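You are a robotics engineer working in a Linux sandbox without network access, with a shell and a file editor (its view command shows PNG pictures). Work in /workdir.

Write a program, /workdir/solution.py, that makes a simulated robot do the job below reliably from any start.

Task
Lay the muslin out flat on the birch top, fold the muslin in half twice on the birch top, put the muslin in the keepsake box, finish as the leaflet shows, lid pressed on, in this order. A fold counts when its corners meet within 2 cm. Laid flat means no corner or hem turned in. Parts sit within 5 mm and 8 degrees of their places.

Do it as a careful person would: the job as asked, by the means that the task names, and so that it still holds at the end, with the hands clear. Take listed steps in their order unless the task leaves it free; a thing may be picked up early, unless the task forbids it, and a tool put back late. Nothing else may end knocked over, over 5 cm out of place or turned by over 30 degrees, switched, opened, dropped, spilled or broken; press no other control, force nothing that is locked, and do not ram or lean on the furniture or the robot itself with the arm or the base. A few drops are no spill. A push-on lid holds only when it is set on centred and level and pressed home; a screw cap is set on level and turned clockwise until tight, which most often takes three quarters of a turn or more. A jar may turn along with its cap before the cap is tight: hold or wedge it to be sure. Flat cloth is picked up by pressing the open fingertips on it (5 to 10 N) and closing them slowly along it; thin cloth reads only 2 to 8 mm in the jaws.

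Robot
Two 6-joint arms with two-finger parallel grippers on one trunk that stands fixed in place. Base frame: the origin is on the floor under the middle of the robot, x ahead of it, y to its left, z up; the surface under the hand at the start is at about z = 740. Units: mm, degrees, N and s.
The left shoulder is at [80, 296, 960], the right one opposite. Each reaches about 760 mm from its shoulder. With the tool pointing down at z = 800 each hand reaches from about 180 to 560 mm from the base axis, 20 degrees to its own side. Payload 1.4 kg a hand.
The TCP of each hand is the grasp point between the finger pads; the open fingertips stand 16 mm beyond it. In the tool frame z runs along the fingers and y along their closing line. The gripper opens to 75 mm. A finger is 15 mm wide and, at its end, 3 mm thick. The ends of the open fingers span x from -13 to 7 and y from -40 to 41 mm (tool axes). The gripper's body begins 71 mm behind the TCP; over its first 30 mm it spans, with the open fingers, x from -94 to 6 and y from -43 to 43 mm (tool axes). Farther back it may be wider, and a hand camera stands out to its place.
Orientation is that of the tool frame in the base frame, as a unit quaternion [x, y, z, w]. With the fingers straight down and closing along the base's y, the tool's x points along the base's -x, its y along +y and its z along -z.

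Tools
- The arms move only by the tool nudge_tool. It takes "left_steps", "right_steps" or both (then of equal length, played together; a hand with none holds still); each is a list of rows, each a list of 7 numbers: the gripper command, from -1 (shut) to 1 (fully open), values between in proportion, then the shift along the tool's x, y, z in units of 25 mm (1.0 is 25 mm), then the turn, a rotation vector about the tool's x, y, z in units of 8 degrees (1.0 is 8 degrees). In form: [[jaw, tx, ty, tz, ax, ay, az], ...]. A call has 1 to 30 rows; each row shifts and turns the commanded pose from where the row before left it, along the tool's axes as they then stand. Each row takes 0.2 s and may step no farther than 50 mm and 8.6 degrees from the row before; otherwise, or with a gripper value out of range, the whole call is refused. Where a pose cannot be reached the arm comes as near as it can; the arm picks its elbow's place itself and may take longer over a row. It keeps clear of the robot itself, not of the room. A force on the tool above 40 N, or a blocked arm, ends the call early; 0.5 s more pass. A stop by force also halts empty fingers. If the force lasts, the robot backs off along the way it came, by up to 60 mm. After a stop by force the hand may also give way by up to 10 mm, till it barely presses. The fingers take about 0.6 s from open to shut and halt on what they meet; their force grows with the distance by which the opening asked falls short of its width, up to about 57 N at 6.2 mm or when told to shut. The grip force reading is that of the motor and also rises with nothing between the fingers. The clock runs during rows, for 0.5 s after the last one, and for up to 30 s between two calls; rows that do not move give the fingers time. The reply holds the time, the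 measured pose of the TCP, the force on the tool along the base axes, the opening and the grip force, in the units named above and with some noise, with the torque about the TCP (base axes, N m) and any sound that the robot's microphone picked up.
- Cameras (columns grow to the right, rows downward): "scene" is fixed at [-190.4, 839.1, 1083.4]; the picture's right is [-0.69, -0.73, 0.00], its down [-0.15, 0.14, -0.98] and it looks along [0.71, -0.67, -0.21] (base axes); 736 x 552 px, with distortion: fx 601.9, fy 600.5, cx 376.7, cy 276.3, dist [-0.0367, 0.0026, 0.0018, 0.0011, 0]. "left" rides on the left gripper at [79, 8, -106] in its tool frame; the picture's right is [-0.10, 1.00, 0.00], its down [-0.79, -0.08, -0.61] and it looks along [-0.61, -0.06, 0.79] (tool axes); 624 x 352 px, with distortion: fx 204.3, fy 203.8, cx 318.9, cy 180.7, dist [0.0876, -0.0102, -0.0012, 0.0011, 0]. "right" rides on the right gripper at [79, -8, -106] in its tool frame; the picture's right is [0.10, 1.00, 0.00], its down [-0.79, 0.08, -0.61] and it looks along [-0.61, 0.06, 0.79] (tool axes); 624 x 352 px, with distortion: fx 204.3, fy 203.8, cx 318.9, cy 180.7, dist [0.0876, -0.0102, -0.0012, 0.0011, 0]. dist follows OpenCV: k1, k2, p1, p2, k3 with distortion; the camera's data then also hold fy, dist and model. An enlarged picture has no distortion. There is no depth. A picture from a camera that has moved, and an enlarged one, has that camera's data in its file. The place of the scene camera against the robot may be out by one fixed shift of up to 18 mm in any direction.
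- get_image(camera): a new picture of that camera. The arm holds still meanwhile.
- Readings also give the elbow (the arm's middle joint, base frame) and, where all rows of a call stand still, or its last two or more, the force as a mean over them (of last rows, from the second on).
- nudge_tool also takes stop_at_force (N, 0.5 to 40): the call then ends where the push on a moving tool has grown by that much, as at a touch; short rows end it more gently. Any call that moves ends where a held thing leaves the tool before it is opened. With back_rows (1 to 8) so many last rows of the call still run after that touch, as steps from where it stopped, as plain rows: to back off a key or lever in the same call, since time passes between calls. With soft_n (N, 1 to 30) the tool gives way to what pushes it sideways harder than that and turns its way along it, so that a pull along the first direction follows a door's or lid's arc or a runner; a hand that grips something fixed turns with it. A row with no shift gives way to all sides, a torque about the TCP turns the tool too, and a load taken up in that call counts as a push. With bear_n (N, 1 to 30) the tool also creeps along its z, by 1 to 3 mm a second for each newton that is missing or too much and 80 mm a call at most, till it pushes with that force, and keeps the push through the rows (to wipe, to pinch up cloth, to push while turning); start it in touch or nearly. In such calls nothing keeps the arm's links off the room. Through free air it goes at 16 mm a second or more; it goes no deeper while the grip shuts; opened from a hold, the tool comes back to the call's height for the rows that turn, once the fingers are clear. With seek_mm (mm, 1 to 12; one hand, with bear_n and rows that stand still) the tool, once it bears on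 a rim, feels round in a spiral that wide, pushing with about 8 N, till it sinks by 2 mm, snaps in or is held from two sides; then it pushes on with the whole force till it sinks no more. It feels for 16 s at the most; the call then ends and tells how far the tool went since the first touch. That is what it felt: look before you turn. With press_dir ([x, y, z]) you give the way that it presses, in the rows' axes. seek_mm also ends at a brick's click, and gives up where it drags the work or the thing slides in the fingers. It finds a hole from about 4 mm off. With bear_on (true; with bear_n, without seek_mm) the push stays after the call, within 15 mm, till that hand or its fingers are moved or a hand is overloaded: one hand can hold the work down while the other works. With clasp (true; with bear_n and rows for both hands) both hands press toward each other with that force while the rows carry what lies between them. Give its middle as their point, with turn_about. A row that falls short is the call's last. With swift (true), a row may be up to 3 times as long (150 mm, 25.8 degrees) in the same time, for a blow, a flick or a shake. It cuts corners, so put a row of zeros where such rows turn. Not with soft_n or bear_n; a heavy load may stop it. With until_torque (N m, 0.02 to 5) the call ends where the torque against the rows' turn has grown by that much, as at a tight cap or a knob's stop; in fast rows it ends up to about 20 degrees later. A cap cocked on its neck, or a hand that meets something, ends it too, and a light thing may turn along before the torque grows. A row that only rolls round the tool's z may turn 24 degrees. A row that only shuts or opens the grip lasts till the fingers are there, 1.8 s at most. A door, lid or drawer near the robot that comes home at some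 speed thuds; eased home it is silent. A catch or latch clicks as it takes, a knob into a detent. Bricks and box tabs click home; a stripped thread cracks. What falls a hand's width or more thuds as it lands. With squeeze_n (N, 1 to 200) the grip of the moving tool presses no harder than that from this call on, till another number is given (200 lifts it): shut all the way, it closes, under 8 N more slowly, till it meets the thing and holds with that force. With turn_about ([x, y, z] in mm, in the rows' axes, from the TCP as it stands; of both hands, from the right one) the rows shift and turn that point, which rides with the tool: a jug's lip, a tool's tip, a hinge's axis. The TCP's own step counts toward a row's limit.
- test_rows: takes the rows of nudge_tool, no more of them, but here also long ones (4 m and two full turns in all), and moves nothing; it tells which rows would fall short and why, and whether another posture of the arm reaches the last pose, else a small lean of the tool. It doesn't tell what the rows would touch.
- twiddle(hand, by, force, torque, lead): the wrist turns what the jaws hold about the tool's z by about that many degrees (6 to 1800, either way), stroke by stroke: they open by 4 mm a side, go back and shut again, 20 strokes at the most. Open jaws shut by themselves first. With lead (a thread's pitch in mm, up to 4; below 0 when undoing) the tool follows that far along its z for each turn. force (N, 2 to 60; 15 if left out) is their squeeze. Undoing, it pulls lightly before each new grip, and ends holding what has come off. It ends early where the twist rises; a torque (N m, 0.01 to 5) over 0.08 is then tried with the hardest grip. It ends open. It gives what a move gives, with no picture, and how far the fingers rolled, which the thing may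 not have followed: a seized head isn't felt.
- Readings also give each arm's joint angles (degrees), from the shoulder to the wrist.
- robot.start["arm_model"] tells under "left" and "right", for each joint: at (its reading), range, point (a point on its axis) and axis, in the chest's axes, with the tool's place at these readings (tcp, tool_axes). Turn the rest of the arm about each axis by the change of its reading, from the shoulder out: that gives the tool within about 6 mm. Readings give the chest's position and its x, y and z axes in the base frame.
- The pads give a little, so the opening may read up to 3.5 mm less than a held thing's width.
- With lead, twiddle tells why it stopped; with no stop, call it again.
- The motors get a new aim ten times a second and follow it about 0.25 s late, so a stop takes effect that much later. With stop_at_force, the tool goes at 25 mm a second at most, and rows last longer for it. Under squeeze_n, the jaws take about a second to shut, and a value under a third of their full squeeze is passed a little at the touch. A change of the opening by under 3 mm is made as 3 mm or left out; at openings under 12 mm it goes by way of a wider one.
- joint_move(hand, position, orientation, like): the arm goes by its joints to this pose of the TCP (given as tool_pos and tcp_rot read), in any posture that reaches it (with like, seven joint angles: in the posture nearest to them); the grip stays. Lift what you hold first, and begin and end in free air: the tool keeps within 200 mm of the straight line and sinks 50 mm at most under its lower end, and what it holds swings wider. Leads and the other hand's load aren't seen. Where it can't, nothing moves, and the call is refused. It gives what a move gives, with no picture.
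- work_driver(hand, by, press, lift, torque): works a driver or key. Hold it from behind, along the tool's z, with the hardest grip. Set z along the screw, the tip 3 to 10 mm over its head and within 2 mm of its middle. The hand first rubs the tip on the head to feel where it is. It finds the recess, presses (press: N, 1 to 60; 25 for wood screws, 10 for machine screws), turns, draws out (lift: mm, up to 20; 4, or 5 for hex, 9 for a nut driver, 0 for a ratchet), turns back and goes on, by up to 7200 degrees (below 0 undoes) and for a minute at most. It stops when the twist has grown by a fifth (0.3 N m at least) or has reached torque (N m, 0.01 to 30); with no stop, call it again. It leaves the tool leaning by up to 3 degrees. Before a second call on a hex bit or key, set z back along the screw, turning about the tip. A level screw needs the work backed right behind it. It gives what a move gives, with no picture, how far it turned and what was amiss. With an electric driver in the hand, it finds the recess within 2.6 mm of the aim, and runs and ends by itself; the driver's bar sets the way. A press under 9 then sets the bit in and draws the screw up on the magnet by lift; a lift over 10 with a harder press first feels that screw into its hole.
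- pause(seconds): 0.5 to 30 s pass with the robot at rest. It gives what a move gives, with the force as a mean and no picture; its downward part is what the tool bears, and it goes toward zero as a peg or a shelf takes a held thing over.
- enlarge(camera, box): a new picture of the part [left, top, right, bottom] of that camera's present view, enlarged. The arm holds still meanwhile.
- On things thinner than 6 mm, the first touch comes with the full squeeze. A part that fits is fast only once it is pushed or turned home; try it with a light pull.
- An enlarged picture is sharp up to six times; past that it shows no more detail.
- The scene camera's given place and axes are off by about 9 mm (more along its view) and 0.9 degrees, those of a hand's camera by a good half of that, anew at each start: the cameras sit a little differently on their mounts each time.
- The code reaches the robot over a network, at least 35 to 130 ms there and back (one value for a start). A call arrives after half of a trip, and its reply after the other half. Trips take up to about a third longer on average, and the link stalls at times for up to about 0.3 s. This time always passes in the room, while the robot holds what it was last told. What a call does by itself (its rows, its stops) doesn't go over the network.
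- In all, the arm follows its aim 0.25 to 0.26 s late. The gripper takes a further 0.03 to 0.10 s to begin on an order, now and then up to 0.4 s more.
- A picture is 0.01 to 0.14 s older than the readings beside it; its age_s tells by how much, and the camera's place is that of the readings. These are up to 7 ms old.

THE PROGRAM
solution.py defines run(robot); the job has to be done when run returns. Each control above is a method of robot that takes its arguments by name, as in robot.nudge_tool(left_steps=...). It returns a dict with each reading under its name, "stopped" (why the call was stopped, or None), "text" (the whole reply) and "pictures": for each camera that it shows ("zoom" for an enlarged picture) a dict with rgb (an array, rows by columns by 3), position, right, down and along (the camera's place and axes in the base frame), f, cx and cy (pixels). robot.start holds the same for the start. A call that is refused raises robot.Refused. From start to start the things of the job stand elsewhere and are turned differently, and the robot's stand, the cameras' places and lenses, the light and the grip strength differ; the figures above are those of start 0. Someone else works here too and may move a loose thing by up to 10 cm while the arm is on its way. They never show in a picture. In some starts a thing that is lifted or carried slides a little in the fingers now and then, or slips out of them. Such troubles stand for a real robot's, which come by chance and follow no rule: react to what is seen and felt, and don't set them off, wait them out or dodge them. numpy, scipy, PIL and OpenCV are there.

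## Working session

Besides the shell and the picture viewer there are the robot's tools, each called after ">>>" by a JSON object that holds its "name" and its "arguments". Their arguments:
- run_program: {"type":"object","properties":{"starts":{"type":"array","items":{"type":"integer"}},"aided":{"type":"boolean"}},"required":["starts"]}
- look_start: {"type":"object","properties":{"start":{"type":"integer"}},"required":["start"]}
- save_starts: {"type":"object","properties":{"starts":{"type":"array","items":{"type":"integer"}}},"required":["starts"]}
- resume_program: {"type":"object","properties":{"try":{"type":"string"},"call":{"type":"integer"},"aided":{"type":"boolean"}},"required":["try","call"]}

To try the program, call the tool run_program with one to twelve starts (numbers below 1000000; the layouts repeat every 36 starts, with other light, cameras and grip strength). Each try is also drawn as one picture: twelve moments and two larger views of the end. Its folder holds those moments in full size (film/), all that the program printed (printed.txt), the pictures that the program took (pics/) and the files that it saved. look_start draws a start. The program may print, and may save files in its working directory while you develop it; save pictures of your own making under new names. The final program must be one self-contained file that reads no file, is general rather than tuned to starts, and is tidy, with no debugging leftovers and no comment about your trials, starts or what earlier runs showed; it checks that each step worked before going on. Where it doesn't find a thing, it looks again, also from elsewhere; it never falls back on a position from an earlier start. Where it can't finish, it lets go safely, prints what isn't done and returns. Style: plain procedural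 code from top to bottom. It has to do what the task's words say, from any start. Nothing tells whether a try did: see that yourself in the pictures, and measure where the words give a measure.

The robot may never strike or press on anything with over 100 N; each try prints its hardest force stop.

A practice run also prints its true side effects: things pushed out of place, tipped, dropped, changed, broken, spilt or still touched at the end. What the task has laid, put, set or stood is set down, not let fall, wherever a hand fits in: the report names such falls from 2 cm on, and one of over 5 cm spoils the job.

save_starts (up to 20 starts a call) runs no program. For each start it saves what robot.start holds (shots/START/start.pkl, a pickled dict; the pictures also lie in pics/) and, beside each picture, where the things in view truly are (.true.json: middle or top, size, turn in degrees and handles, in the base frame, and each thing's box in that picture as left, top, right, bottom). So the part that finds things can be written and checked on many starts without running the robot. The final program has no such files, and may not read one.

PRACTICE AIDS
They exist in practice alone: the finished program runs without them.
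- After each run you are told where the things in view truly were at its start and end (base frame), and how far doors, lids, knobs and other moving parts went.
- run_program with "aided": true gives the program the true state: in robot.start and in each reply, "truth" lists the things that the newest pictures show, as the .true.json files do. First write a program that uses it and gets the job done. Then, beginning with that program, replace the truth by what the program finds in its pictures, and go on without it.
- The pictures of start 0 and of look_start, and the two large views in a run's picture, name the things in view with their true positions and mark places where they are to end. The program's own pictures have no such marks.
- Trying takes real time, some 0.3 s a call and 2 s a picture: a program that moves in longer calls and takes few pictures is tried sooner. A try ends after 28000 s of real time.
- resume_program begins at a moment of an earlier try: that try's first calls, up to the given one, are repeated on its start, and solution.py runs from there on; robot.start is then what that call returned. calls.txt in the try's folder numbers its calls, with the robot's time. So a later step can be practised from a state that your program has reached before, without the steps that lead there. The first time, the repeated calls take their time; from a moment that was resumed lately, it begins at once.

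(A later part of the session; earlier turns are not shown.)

>>> {"name": "run_program", "arguments": {"starts": [0,1,2,3,5,6,8,10,15,21,33,35], "aided": true}}

```text
start 0: the program ran to its end; ended at 860 s after 768 calls; force stops 0; side effects: none; picture: runs/125_start0/film.png
truly, at the start (base frame, mm): muslin middle [444.0, 51.0, 758.0], its own corners [[354.0, 88.0, 747.0], [394.0, 5.0, 741.0], [508.0, -1.0, 742.0], [453.0, 124.0, 741.0]], 21% lying open; birch top top [536.0, -5.0, 740.0], turned -90.0 degrees; keepsake box inside top [375.0, 315.0, 744.0], turned -90.0 degrees; little tray middle [563.0, -230.0, 756.0], turned -98.0 degrees; tooth tin middle [582.0, -390.0, 757.0], turned 61.0 degrees; toy brick middle [463.0, -378.0, 758.0], turned -91.0 degrees; keepsake lid middle [376.0, -148.0, 769.0], turned -102.0 degrees; room light switch middle [300.0, -483.0, 1150.0], slid to -0.0 (shut 0.0, open 4.0); keepsake box middle [375.0, 315.0, 775.0], turned -90.0 degrees; lid board middle [434.0, -245.0, 743.0], turned -98.0 degrees
truly, at the end (base frame, mm): muslin middle [380.0, 324.0, 751.0], its own corners [[396.0, 386.0, 745.0], [406.0, 382.0, 746.0], [444.0, 394.0, 745.0], [450.0, 388.0, 758.0]], 25% lying open; birch top top [536.0, -5.0, 740.0], turned -90.0 degrees; keepsake lid middle [386.0, 326.0, 818.0], turned -89.0 degrees; keepsake box middle [386.0, 326.0, 775.0], turned -90.0 degrees; room light switch middle [300.0, -483.0, 1150.0], slid to -0.0 (shut 0.0, open 4.0); lid board middle [434.0, -245.0, 743.0], turned -98.0 degrees
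truly, parts that move: room light switch slides from 0 (shut) to 4 (open) mm: -0 at the start, -0 to -0 on the way, -0 at the end; pink kit box left front ear turns from 90 (shut) to 0 (open) degrees: -0 at the start, -0 to -0 on the way, -0 at the end; pink kit box left back ear turns from 90 (shut) to 0 (open) degrees: 0 at the start, 0 to 0 on the way, 0 at the end; pink kit box left lid wing turns from 90 (shut) to 0 (open) degrees: 0 at the start, 0 to 0 on the way, 0 at the end; pink kit box lid flap turns from 90 (shut) to 0 (open) degrees: 0 at the start, 0 to 0 on the way, 0 at the end; pink kit box left side turns from 90 (shut) to 0 (open) degrees: -0 at the start, -0 to -0 on the way, -0 at the end; pink kit box back wall turns from 90 (shut) to 0 (open) degrees: -0 at the start, -0 to -0 on the way, -0 at the end; pink kit box lid turns from 90 (shut) to 0 (open) degrees: -0 at the start, -0 to -0 on the way, -0 at the end
Done: the muslin is folded, the box is packed and its lid is pressed on.

start 1: the program ran to its end; ended at 1003 s after 691 calls; force stops 0; side effects: muslin is still touched; picture: runs/125_start1/film.png
truly, at the start (base frame, mm): muslin middle [498.0, 35.0, 757.0], its own corners [[409.0, 68.0, 747.0], [444.0, -17.0, 741.0], [557.0, -56.0, 743.0], [523.0, 100.0, 742.0]], 26% lying open; birch top top [536.0, -5.0, 740.0], turned -90.0 degrees; keepsake box inside top [375.0, 315.0, 744.0], turned -90.0 degrees; little tray middle [573.0, -213.0, 756.0], turned -110.0 degrees; tooth tin middle [591.0, -372.0, 758.0], turned -119.0 degrees; toy brick middle [407.0, -381.0, 758.0], turned 104.0 degrees; keepsake lid middle [345.0, -224.0, 769.0], turned -7.0 degrees; keepsake box middle [375.0, 315.0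, 775.0], turned -90.0 degrees; lid board middle [435.0, -260.0, 743.0], turned -91.0 degrees
truly, at the end (base frame, mm): muslin middle [484.0, 74.0, 900.0], its own corners [[500.0, -33.0, 996.0], [450.0, -65.0, 812.0], [464.0, 186.0, 747.0], [487.0, 213.0, 1010.0]], 13% lying open; birch top top [536.0, -5.0, 740.0], turned -90.0 degrees; little tray middle [573.0, -213.0, 756.0], turned -110.0 degrees; tooth tin middle [591.0, -372.0, 758.0], turned -119.0 degrees; toy brick middle [407.0, -381.0, 758.0], turned 104.0 degrees; keepsake lid middle [312.0, -235.0, 769.0], turned 0.0 degrees; lid board middle [435.0, -260.0, 743.0], turned -91.0 degrees; pink baby t-shirt middle [741.0, 88.0, 770.0], its own corners (two of the hem, then the upper outer ends) [[681.0, 52.0, 742.0], [722.0, 73.0, 741.0], [817.0, 38.0, 744.0], [698.0, 179.0, 741.0]], the middle of its top edge [816.0, 132.0, 749.0], 24% lying open; leaflet middle [749.0, -275.0, 873.0], turned -90.0 degrees; leaflet middle [749.0, 470.0, 873.0], turned -90.0 degrees; keepsake box middle [537.0, 557.0, 775.0], turned -89.0 degrees
truly, parts that move: pink kit box left back ear turns from 90 (shut) to 0 (open) degrees: 0 at the start, 0 to 0 on the way, 0 at the end; pink kit box left lid wing turns from 90 (shut) to 0 (open) degrees: 0 at the start, 0 to 0 on the way, 0 at the end; pink kit box lid flap turns from 90 (shut) to 0 (open) degrees: 0 at the start, 0 to 0 on the way, 0 at the end; pink kit box left side turns from 90 (shut) to 0 (open) degrees: -0 at the start, -0 to -0 on the way, -0 at the end; pink kit box back wall turns from 90 (shut) to 0 (open) degrees: -0 at the start, -0 to -0 on the way, -0 at the end; pink kit box left front ear turns from 90 (shut) to 0 (open) degrees: -0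 at the start, -0 to -0 on the way, -0 at the end; pink kit box front wall turns from 90 (shut) to 0 (open) degrees: -0 at the start, -0 to -0 on the way, -0 at the end; pink kit box lid turns from 90 (shut) to 0 (open) degrees: -0 at the start, -0 to -0 on the way, -0 at the end

start 2: the program ran to its end; ended at 1001 s after 898 calls; force stops 0; side effects: keep lid is still touched; picture: runs/125_start2/film.png
truly, at the start (base frame, mm): muslin middle [455.0, 46.0, 760.0], its own corners [[371.0, 82.0, 749.0], [409.0, -1.0, 741.0], [529.0, 8.0, 742.0], [467.0, 124.0, 741.0]], 22% lying open; birch top top [536.0, -5.0, 740.0], turned -90.0 degrees; keepsake box inside top [375.0, 315.0, 744.0], turned -90.0 degrees; little tray middle [561.0, -171.0, 756.0], turned -114.0 degrees; tooth tin middle [568.0, -422.0, 756.0], turned 80.0 degrees; toy brick middle [460.0, -394.0, 758.0], turned -90.0 degrees; keepsake lid middle [348.0, -226.0, 769.0], turned 95.0 degrees; keepsake box middle [375.0, 315.0, 775.0], turned -90.0 degrees; lid board middle [440.0, -275.0, 743.0], turned -90.0 degrees
truly, at the end (base frame, mm): muslin middle [373.0, 312.0, 757.0], its own corners [[428.0, 371.0, 745.0], [417.0, 350.0, 744.0], [411.0, 356.0, 745.0], [442.0, 365.0, 748.0]], 23% lying open; birch top top [536.0, -5.0, 740.0], turned -90.0 degrees; toy brick middle [451.0, 402.0, 792.0], turned -90.0 degrees; keepsake lid middle [371.0, 314.0, 840.0], turned 91.0 degrees; keepsake box middle [379.0, 320.0, 775.0], turned -89.0 degrees; lid board middle [440.0, -275.0, 743.0], turned -90.0 degrees; leaflet middle [749.0, 470.0, 873.0], turned -90.0 degrees; pink baby t-shirt middle [741.0, 88.0, 770.0], its own corners (two of the hem, then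 the upper outer ends) [[681.0, 52.0, 742.0], [722.0, 73.0, 741.0], [817.0, 38.0, 744.0], [698.0, 179.0, 741.0]], the middle of its top edge [816.0, 132.0, 749.0], 24% lying open

start 3: the program ran to its end; ended at 967 s after 838 calls; force stops 0; side effects: none; picture: runs/125_start3/film.png
truly, at the start (base frame, mm): muslin middle [482.0, 32.0, 761.0], its own corners [[398.0, 53.0, 746.0], [441.0, -11.0, 741.0], [567.0, 3.0, 741.0], [490.0, 116.0, 741.0]], 23% lying open; birch top top [536.0, -5.0, 740.0], turned -90.0 degrees; keepsake box inside top [375.0, 315.0, 744.0], turned -90.0 degrees; little tray middle [563.0, -213.0, 756.0], turned -88.0 degrees; tooth tin middle [542.0, -375.0, 758.0], turned -169.0 degrees; toy brick middle [612.0, -378.0, 755.0], turned 0.0 degrees; keepsake lid middle [381.0, -191.0, 769.0], turned -14.0 degrees; room light switch middle [300.0, -483.0, 1150.0], slid to -0.0 (shut 0.0, open 4.0); keepsake box middle [375.0, 315.0, 775.0], turned -90.0 degrees; lid board middle [438.0, -248.0, 743.0], turned -88.0 degrees
truly, at the end (base frame, mm): muslin middle [385.0, 321.0, 760.0], its own corners [[463.0, 351.0, 744.0], [450.0, 345.0, 744.0], [391.0, 345.0, 745.0], [441.0, 376.0, 744.0]], 25% lying open; birch top top [536.0, -5.0, 740.0], turned -90.0 degrees; keepsake lid middle [385.0, 327.0, 818.0], turned 0.0 degrees; keepsake box middle [385.0, 327.0, 775.0], turned -90.0 degrees; room light switch middle [300.0, -483.0, 1150.0], slid to -0.0 (shut 0.0, open 4.0); lid board middle [438.0, -248.0, 743.0], turned -88.0 degrees
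truly, parts that move: room light switch slides from 0 (shut) to 4 (open) mm: -0 at the start, -0 to -0 on the way, -0 at the end; pink kit box left lid wing turns from 90 (shut) to 0 (open) degrees: 0 at the start, 0 to 0 on the way, 0 at the end; pink kit box lid flap turns from 90 (shut) to 0 (open) degrees: 0 at the start, 0 to 0 on the way, 0 at the end; pink kit box lid turns from 90 (shut) to 0 (open) degrees: -0 at the start, -0 to -0 on the way, -0 at the end
Done: the muslin is folded, the box is packed and its lid is pressed on.

start 5: the program ran to its end; ended at 1001 s after 771 calls; force stops 1, the hardest at 40 N; side effects: none; picture: runs/125_start5/film.png
truly, at the start (base frame, mm): muslin middle [499.0, -53.0, 762.0], its own corners [[408.0, -51.0, 745.0], [457.0, -103.0, 741.0], [556.0, -121.0, 747.0], [508.0, 37.0, 741.0]], 21% lying open; birch top top [536.0, -105.0, 740.0], turned -90.0 degrees; keepsake box inside top [375.0, 215.0, 744.0], turned -90.0 degrees; little tray middle [582.0, -334.0, 756.0], turned -92.0 degrees; tooth tin middle [530.0, -485.0, 758.0], turned 79.0 degrees; toy brick middle [609.0, -488.0, 758.0], turned 168.0 degrees; keepsake lid middle [389.0, -266.0, 769.0], turned 14.0 degrees; keepsake box middle [375.0, 215.0, 775.0], turned -90.0 degrees; lid board middle [455.0, -361.0, 743.0], turned -92.0 degrees
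truly, at the end (base frame, mm): muslin middle [385.0, 9.0, 746.0], its own corners [[470.0, 162.0, 742.0], [511.0, -100.0, 741.0], [357.0, -117.0, 750.0], [320.0, 123.0, 745.0]], 72% lying open; birch top top [536.0, -105.0, 740.0], turned -90.0 degrees; keepsake box inside top [537.0, 459.0, 744.0], turned -90.0 degrees; little tray middle [582.0, -334.0, 756.0], turned -92.0 degrees; tooth tin middle [530.0, -485.0, 758.0], turned 79.0 degrees; toy brick middle [609.0, -488.0, 758.0], turned 167.0 degrees; keepsake lid middle [313.0, -341.0, 769.0], turned 0.0 degrees; pink baby t-shirt middle [741.0, -12.0, 770.0], its own corners (two of the hem, then the upper outer ends) [[681.0, -48.0, 742.0], [722.0, -27.0, 741.0], [817.0, -62.0, 744.0], [698.0, 79.0, 741.0]], the middle of its top edge [816.0, 32.0, 749.0], 24% lying open; lid board middle [455.0, -360.0, 743.0], turned -92.0 degrees; keepsake box middle [537.0, 459.0, 775.0], turned -90.0 degrees; leaflet middle [749.0, 370.0, 873.0], turned -90.0 degrees; leaflet middle [749.0, -375.0, 873.0], turned -90.0 degrees

start 6: the program ran to its end; ended at 1001 s after 858 calls; force stops 0; side effects: none; picture: runs/125_start6/film.png
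truly, at the start (base frame, mm): muslin middle [468.0, 30.0, 758.0], its own corners [[371.0, 55.0, 746.0], [412.0, -16.0, 740.0], [520.0, -63.0, 741.0], [474.0, 125.0, 741.0]], 27% lying open; birch top top [536.0, -5.0, 740.0], turned -90.0 degrees; keepsake box inside top [375.0, 315.0, 744.0], turned -90.0 degrees; little tray middle [572.0, -196.0, 756.0], turned -84.0 degrees; tooth tin middle [584.0, -338.0, 758.0], turned -84.0 degrees; toy brick middle [520.0, -377.0, 757.0], turned -95.0 degrees; keepsake lid middle [400.0, -223.0, 769.0], turned -84.0 degrees; keepsake box middle [375.0, 315.0, 775.0], turned -90.0 degrees; lid board middle [451.0, -242.0, 743.0], turned -84.0 degrees
truly, at the end (base frame, mm): muslin middle [384.0, 315.0, 757.0], its own corners [[442.0, 370.0, 745.0], [428.0, 371.0, 745.0], [411.0, 369.0, 750.0], [456.0, 370.0, 745.0]], 22% lying open; birch top top [536.0, -5.0, 740.0], turned -90.0 degrees; keepsake lid middle [385.0, 325.0, 818.0], turned -90.0 degrees; keepsake box middle [385.0, 325.0, 775.0], turned -90.0 degrees; room light switch middle [300.0, -483.0, 1150.0], slid to -0.0 (shut 0.0, open 4.0); lid board middle [451.0, -242.0, 743.0], turned -84.0 degrees; leaflet middle [749.0, 470.0, 873.0], turned -90.0 degrees
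truly, parts that move: room light switch slides from 0 (shut) to 4 (open) mm: -0 at the start, -0 to -0 on the way, -0 at the end

start 8: the program ran to its end; ended at 1000 s after 898 calls; force stops 0; side effects: keep lid is still touched; picture: runs/125_start8/film.png
truly, at the start (base frame, mm): muslin middle [442.0, 42.0, 759.0], its own corners [[354.0, 62.0, 745.0], [389.0, 0.0, 741.0], [499.0, -11.0, 741.0], [450.0, 140.0, 741.0]], 22% lying open; birch top top [536.0, -5.0, 740.0], turned -90.0 degrees; keepsake box inside top [375.0, 315.0, 744.0], turned -90.0 degrees; little tray middle [590.0, -187.0, 756.0], turned 88.0 degrees; tooth tin middle [554.0, -401.0, 758.0], turned -119.0 degrees; toy brick middle [599.0, -337.0, 758.0], turned -117.0 degrees; keepsake lid middle [413.0, -205.0, 769.0], turned 0.0 degrees; keepsake box middle [375.0, 315.0, 775.0], turned -90.0 degrees; lid board middle [461.0, -268.0, 743.0], turned -91.0 degrees
truly, at the end (base frame, mm): muslin middle [379.0, 334.0, 754.0], its own corners [[443.0, 397.0, 745.0], [434.0, 386.0, 745.0], [428.0, 391.0, 745.0], [436.0, 402.0, 745.0]], 24% lying open; birch top top [536.0, -5.0, 740.0], turned -90.0 degrees; keepsake lid middle [383.0, 328.0, 830.0], turned 1.0 degrees; keepsake box middle [382.0, 327.0, 775.0], turned -89.0 degrees; room light switch middle [300.0, -483.0, 1150.0], slid to -0.0 (shut 0.0, open 4.0); lid board middle [461.0, -268.0, 743.0], turned -91.0 degrees; leaflet middle [749.0, 470.0, 873.0], turned -90.0 degrees; pink baby t-shirt middle [741.0, 88.0, 770.0], its own corners (two of the hem, then the upper outer ends) [[681.0, 52.0, 742.0], [722.0, 73.0, 741.0], [817.0, 38.0, 744.0], [698.0, 179.0, 741.0]], the middle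 of its top edge [816.0, 132.0, 749.0], 24% lying open
truly, parts that move: room light switch slides from 0 (shut) to 4 (open) mm: -0 at the start, -0 to -0 on the way, -0 at the end

start 10: the program ran to its end; ended at 1001 s after 734 calls; force stops 0; side effects: muslin is still touched; picture: runs/125_start10/film.png
truly, at the start (base frame, mm): muslin middle [463.0, 54.0, 761.0], its own corners [[390.0, 97.0, 749.0], [410.0, 12.0, 741.0], [514.0, 1.0, 786.0], [470.0, 131.0, 741.0]], 20% lying open; birch top top [536.0, -5.0, 740.0], turned -90.0 degrees; keepsake box inside top [375.0, 315.0, 744.0], turned -90.0 degrees; little tray middle [591.0, -220.0, 756.0], turned -86.0 degrees; tooth tin middle [588.0, -398.0, 756.0], turned -64.0 degrees; toy brick middle [497.0, -404.0, 756.0], turned 149.0 degrees; keepsake lid middle [418.0, -239.0, 769.0], turned -86.0 degrees; keepsake box middle [375.0, 315.0, 775.0], turned -90.0 degrees; lid board middle [468.0, -260.0, 743.0], turned -86.0 degrees; room light switch middle [300.0, -483.0, 1150.0], slid to -0.0 (shut 0.0, open 4.0)
truly, at the end (base frame, mm): muslin middle [487.0, 95.0, 899.0], its own corners [[468.0, 232.0, 769.0], [474.0, -37.0, 764.0], [483.0, -48.0, 1028.0], [485.0, 217.0, 1030.0]], 8% lying open; birch top top [536.0, -5.0, 740.0], turned -90.0 degrees; little tray middle [591.0, -220.0, 756.0], turned -86.0 degrees; tooth tin middle [588.0, -398.0, 756.0], turned -64.0 degrees; toy brick middle [497.0, -404.0, 756.0], turned 149.0 degrees; keepsake lid middle [313.0, -241.0, 769.0], turned -90.0 degrees; lid board middle [468.0, -260.0, 743.0], turned -86.0 degrees; pink baby t-shirt middle [741.0, 88.0, 770.0], its own corners (two of the hem, then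 the upper outer ends) [[681.0, 52.0, 742.0], [722.0, 73.0, 741.0], [817.0, 38.0, 744.0], [698.0, 179.0, 741.0]], the middle of its top edge [816.0, 132.0, 749.0], 24% lying open; leaflet middle [749.0, -275.0, 873.0], turned -90.0 degrees; leaflet middle [749.0, 470.0, 873.0], turned -90.0 degrees; keepsake box middle [538.0, 557.0, 775.0], turned -90.0 degrees
truly, parts that move: room light switch slides from 0 (shut) to 4 (open) mm: -0 at the start, -0 to -0 on the way, -0 at the end; pink kit box left back ear turns from 90 (shut) to 0 (open) degrees: 0 at the start, 0 to 0 on the way, 0 at the end; pink kit box left lid wing turns from 90 (shut) to 0 (open) degrees: 0 at the start, 0 to 0 on the way, 0 at the end; pink kit box lid flap turns from 90 (shut) to 0 (open) degrees: 0 at the start, 0 to 0 on the way, 0 at the end; pink kit box left front ear turns from 90 (shut) to 0 (open) degrees: -0 at the start, -0 to -0 on the way, -0 at the end; pink kit box left side turns from 90 (shut) to 0 (open) degrees: -0 at the start, -0 to -0 on the way, -0 at the end; pink kit box lid turns from 90 (shut) to 0 (open) degrees: -0 at the start, -0 to -0 on the way, -0 at the end

start 15: the program ran to its end; ended at 919 s after 808 calls; force stops 3, the hardest at 42 N; side effects: none; picture: runs/125_start15/film.png
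truly, at the start (base frame, mm): muslin middle [418.0, 49.0, 760.0], its own corners [[330.0, 61.0, 746.0], [362.0, 12.0, 741.0], [499.0, -8.0, 741.0], [436.0, 132.0, 741.0]], 24% lying open; birch top top [486.0, -5.0, 740.0], turned -90.0 degrees; keepsake box inside top [325.0, 315.0, 744.0], turned -90.0 degrees; little tray middle [532.0, -231.0, 756.0], turned 86.0 degrees; tooth tin middle [491.0, -408.0, 758.0], turned -28.0 degrees; toy brick middle [400.0, -401.0, 758.0], turned -76.0 degrees; keepsake lid middle [344.0, -251.0, 769.0], turned -87.0 degrees; room light switch middle [250.0, -483.0, 1150.0], slid to -0.0 (shut 0.0, open 4.0); keepsake box middle [325.0, 315.0, 775.0], turned -90.0 degrees; lid board middle [393.0, -274.0, 743.0], turned -87.0 degrees; pink baby t-shirt middle [691.0, 88.0, 770.0], its own corners (two of the hem, then the upper outer ends) [[631.0, 52.0, 742.0], [672.0, 73.0, 741.0], [767.0, 38.0, 744.0], [648.0, 179.0, 741.0]], the middle of its top edge [766.0, 132.0, 749.0], 24% lying open; leaflet middle [696.0, -280.0, 873.0], turned -91.0 degrees
truly, at the end (base frame, mm): muslin middle [359.0, 372.0, 756.0], its own corners [[416.0, 439.0, 746.0], [414.0, 433.0, 745.0], [384.0, 395.0, 744.0], [409.0, 435.0, 752.0]], 23% lying open; birch top top [486.0, -5.0, 740.0], turned -90.0 degrees; keepsake box inside top [348.0, 353.0, 744.0], turned -84.0 degrees; little tray middle [419.0, 362.0, 770.0], turned 96.0 degrees; tooth tin middle [491.0, -408.0, 758.0], turned -28.0 degrees; toy brick middle [400.0, -401.0, 758.0], turned -76.0 degrees; keepsake lid middle [263.0, -244.0, 768.0], turned -91.0 degrees; keepsake box middle [348.0, 353.0, 775.0], turned -84.0 degrees; room light switch middle [250.0, -483.0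, 1150.0], slid to -0.0 (shut 0.0, open 4.0); lid board middle [393.0, -275.0, 743.0], turned -87.0 degrees; leaflet middle [696.0, -280.0, 873.0], turned -91.0 degrees
truly, parts that move: room light switch slides from 0 (shut) to 4 (open) mm: -0 at the start, -0 to -0 on the way, -0 at the end; pink kit box lid flap turns from 90 (shut) to 0 (open) degrees: 0 at the start, 0 to 0 on the way, 0 at the end; pink kit box lid turns from 90 (shut) to 0 (open) degrees: -0 at the start, -0 to -0 on the way, -0 at the end
Stopped, because the tray could not be moved. Not in place: tray, tin, brick, lid.

start 21: the program ran to its end; ended at 1001 s after 726 calls; force stops 0; side effects: none; picture: runs/125_start21/film.png
truly, at the start (base frame, mm): muslin middle [438.0, 39.0, 758.0], its own corners [[351.0, 66.0, 744.0], [399.0, 20.0, 741.0], [499.0, -2.0, 743.0], [472.0, 142.0, 741.0]], 24% lying open; birch top top [536.0, -5.0, 740.0], turned -90.0 degrees; keepsake box inside top [375.0, 315.0, 744.0], turned -90.0 degrees; little tray middle [582.0, -219.0, 756.0], turned -85.0 degrees; tooth tin middle [404.0, -397.0, 758.0], turned -92.0 degrees; toy brick middle [530.0, -366.0, 758.0], turned 89.0 degrees; keepsake lid middle [401.0, -205.0, 769.0], turned -87.0 degrees; room light switch middle [300.0, -483.0, 1150.0], slid to -0.0 (shut 0.0, open 4.0); keepsake box middle [375.0, 315.0, 775.0], turned -90.0 degrees; lid board middle [459.0, -261.0, 743.0], turned -85.0 degrees
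truly, at the end (base frame, mm): muslin middle [426.0, 96.0, 741.0], its own corners [[299.0, -52.0, 741.0], [290.0, 213.0, 749.0], [556.0, 240.0, 741.0], [559.0, -18.0, 741.0]], 97% lying open; birch top top [536.0, -5.0, 740.0], turned -90.0 degrees; keepsake box inside top [536.0, 559.0, 744.0], turned -90.0 degrees; little tray middle [582.0, -219.0, 756.0], turned -85.0 degrees; tooth tin middle [404.0, -397.0, 758.0], turned -92.0 degrees; toy brick middle [530.0, -366.0, 758.0], turned 89.0 degrees; keepsake lid middle [312.0, -242.0, 769.0], turned -90.0 degrees; lid board middle [459.0, -261.0, 743.0], turned -85.0 degrees; keepsake box middle [536.0, 559.0, 775.0], turned -90.0 degrees
truly, parts that move: room light switch slides from 0 (shut) to 4 (open) mm: -0 at the start, -0 to -0 on the way, -0 at the end

start 33: the program ran to its end; ended at 1001 s after 769 calls; force stops 0; side effects: keep tray is still touched; picture: runs/125_start33/film.png
truly, at the start (base frame, mm): muslin middle [388.0, 41.0, 758.0], its own corners [[286.0, 65.0, 744.0], [332.0, -32.0, 741.0], [446.0, -41.0, 742.0], [432.0, 124.0, 741.0]], 27% lying open; birch top top [436.0, -5.0, 740.0], turned -90.0 degrees; keepsake box inside top [275.0, 315.0, 744.0], turned -90.0 degrees; little tray middle [465.0, -157.0, 756.0], turned -91.0 degrees; tooth tin middle [466.0, -319.0, 758.0], turned -78.0 degrees; toy brick middle [326.0, -409.0, 756.0], turned -111.0 degrees; keepsake lid middle [266.0, -228.0, 769.0], turned -173.0 degrees; keepsake box middle [275.0, 315.0, 775.0], turned -90.0 degrees; lid board middle [338.0, -264.0, 743.0], turned -90.0 degrees; pink baby t-shirt middle [641.0, 88.0, 770.0], its own corners (two of the hem, then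 the upper outer ends) [[581.0, 52.0, 742.0], [622.0, 73.0, 741.0], [717.0, 38.0, 744.0], [598.0, 179.0, 741.0]], the middle of its top edge [716.0, 132.0, 749.0], 24% lying open; leaflet middle [641.0, -280.0, 873.0], turned -90.0 degrees; leaflet middle [649.0, 470.0, 873.0], turned -90.0 degrees
truly, at the end (base frame, mm): muslin middle [264.0, 320.0, 752.0], its own corners [[332.0, 372.0, 785.0], [338.0, 365.0, 756.0], [325.0, 358.0, 745.0], [313.0, 330.0, 745.0]], 25% lying open; birch top top [436.0, -5.0, 740.0], turned -90.0 degrees; keepsake box inside top [277.0, 320.0, 744.0], turned -90.0 degrees; little tray middle [323.0, 5.0, 774.0], turned -90.0 degrees; tooth tin middle [466.0, -319.0, 758.0], turned -78.0 degrees; toy brick middle [326.0, -409.0, 756.0], turned -111.0 degrees; keepsake lid middle [268.0, -242.0, 769.0], turned -180.0 degrees; keepsake box middle [277.0, 320.0, 775.0], turned -90.0 degrees; lid board middle [338.0, -264.0, 743.0], turned -90.0 degrees; pink baby t-shirt middle [641.0, 88.0, 770.0], its own corners (two of the hem, then the upper outer ends) [[581.0, 52.0, 742.0], [622.0, 73.0, 741.0], [717.0, 38.0, 744.0], [598.0, 179.0, 741.0]], the middle of its top edge [716.0, 132.0, 749.0], 25% lying open; pink kit box left front ear middle [429.0, -24.0, 411.0], turned to -0.0 degrees (shut 90.0, open 0.0); pink kit box left side middle [429.0, 68.0, 411.0], turned to -0.0 degrees (shut 90.0, open 0.0); pink kit box left back ear middle [430.0, 159.0, 411.0], turned to 0.0 degrees (shut 90.0, open 0.0); leaflet middle [641.0, -280.0, 873.0], turned -90.0 degrees; leaflet middle [649.0, 470.0, 873.0], turned -90.0 degrees; pink kit box front wall middle [535.0, -22.0, 411.0], turned to -0.0 degrees (shut 90.0, open 0.0)
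truly, parts that move: room light switch slides from 0 (shut) to 4 (open) mm: -0 at the start, -0 to -0 on the way, -0 at the end; pink kit box left back ear turns from 90 (shut) to 0 (open) degrees: 0 at the start, 0 to 0 on the way, 0 at the end; pink kit box left lid wing turns from 90 (shut) to 0 (open) degrees: 0 at the start, 0 to 0 on the way, 0 at the end; pink kit box lid flap turns from 90 (shut) to 0 (open) degrees: 0 at the start, 0 to 0 on the way, 0 at the end; pink kit box left front ear turns from 90 (shut) to 0 (open) degrees: -0 at the start, -0 to -0 on the way, -0 at the end; pink kit box left side turns from 90 (shut) to 0 (open) degrees: -0 at the start, -0 to -0 on the way, -0 at the end; pink kit box back wall turns from 90 (shut) to 0 (open) degrees: -0 at the start, -0 to -0 on the way, -0 at the end; pink kit box front wall turns from 90 (shut) to 0 (open) degrees: -0 at the start, -0 to -0 on the way, -0 at the end

start 35: the program ran to its end; ended at 956 s after 845 calls; force stops 0; side effects: none; picture: runs/125_start35/film.png
truly, at the start (base frame, mm): muslin middle [454.0, 30.0, 763.0], its own corners [[376.0, 71.0, 746.0], [406.0, -23.0, 741.0], [516.0, -47.0, 756.0], [452.0, 115.0, 752.0]], 20% lying open; birch top top [536.0, -5.0, 740.0], turned -90.0 degrees; keepsake box inside top [375.0, 315.0, 744.0], turned -90.0 degrees; little tray middle [566.0, -232.0, 756.0], turned -89.0 degrees; tooth tin middle [583.0, -402.0, 758.0], turned -150.0 degrees; toy brick middle [373.0, -413.0, 756.0], turned 175.0 degrees; keepsake lid middle [392.0, -242.0, 769.0], turned -89.0 degrees; room light switch middle [300.0, -483.0, 1150.0], slid to -0.0 (shut 0.0, open 4.0); keepsake box middle [375.0, 315.0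, 775.0], turned -90.0 degrees; lid board middle [441.0, -266.0, 743.0], turned -89.0 degrees
truly, at the end (base frame, mm): muslin middle [381.0, 331.0, 755.0], its own corners [[457.0, 386.0, 750.0], [425.0, 363.0, 744.0], [427.0, 381.0, 744.0], [452.0, 378.0, 744.0]], 24% lying open; birch top top [536.0, -5.0, 740.0], turned -90.0 degrees; keepsake lid middle [388.0, 326.0, 818.0], turned -90.0 degrees; keepsake box middle [388.0, 326.0, 775.0], turned -90.0 degrees; room light switch middle [300.0, -483.0, 1150.0], slid to -0.0 (shut 0.0, open 4.0); lid board middle [441.0, -266.0, 743.0], turned -89.0 degrees
truly, parts that move: room light switch slides from 0 (shut) to 4 (open) mm: -0 at the start, -0 to -0 on the way, -0 at the end; pink kit box lid flap turns from 90 (shut) to 0 (open) degrees: 0 at the start, 0 to 0 on the way, 0 at the end
Done: the muslin is folded, the box is packed and its lid is pressed on.
```

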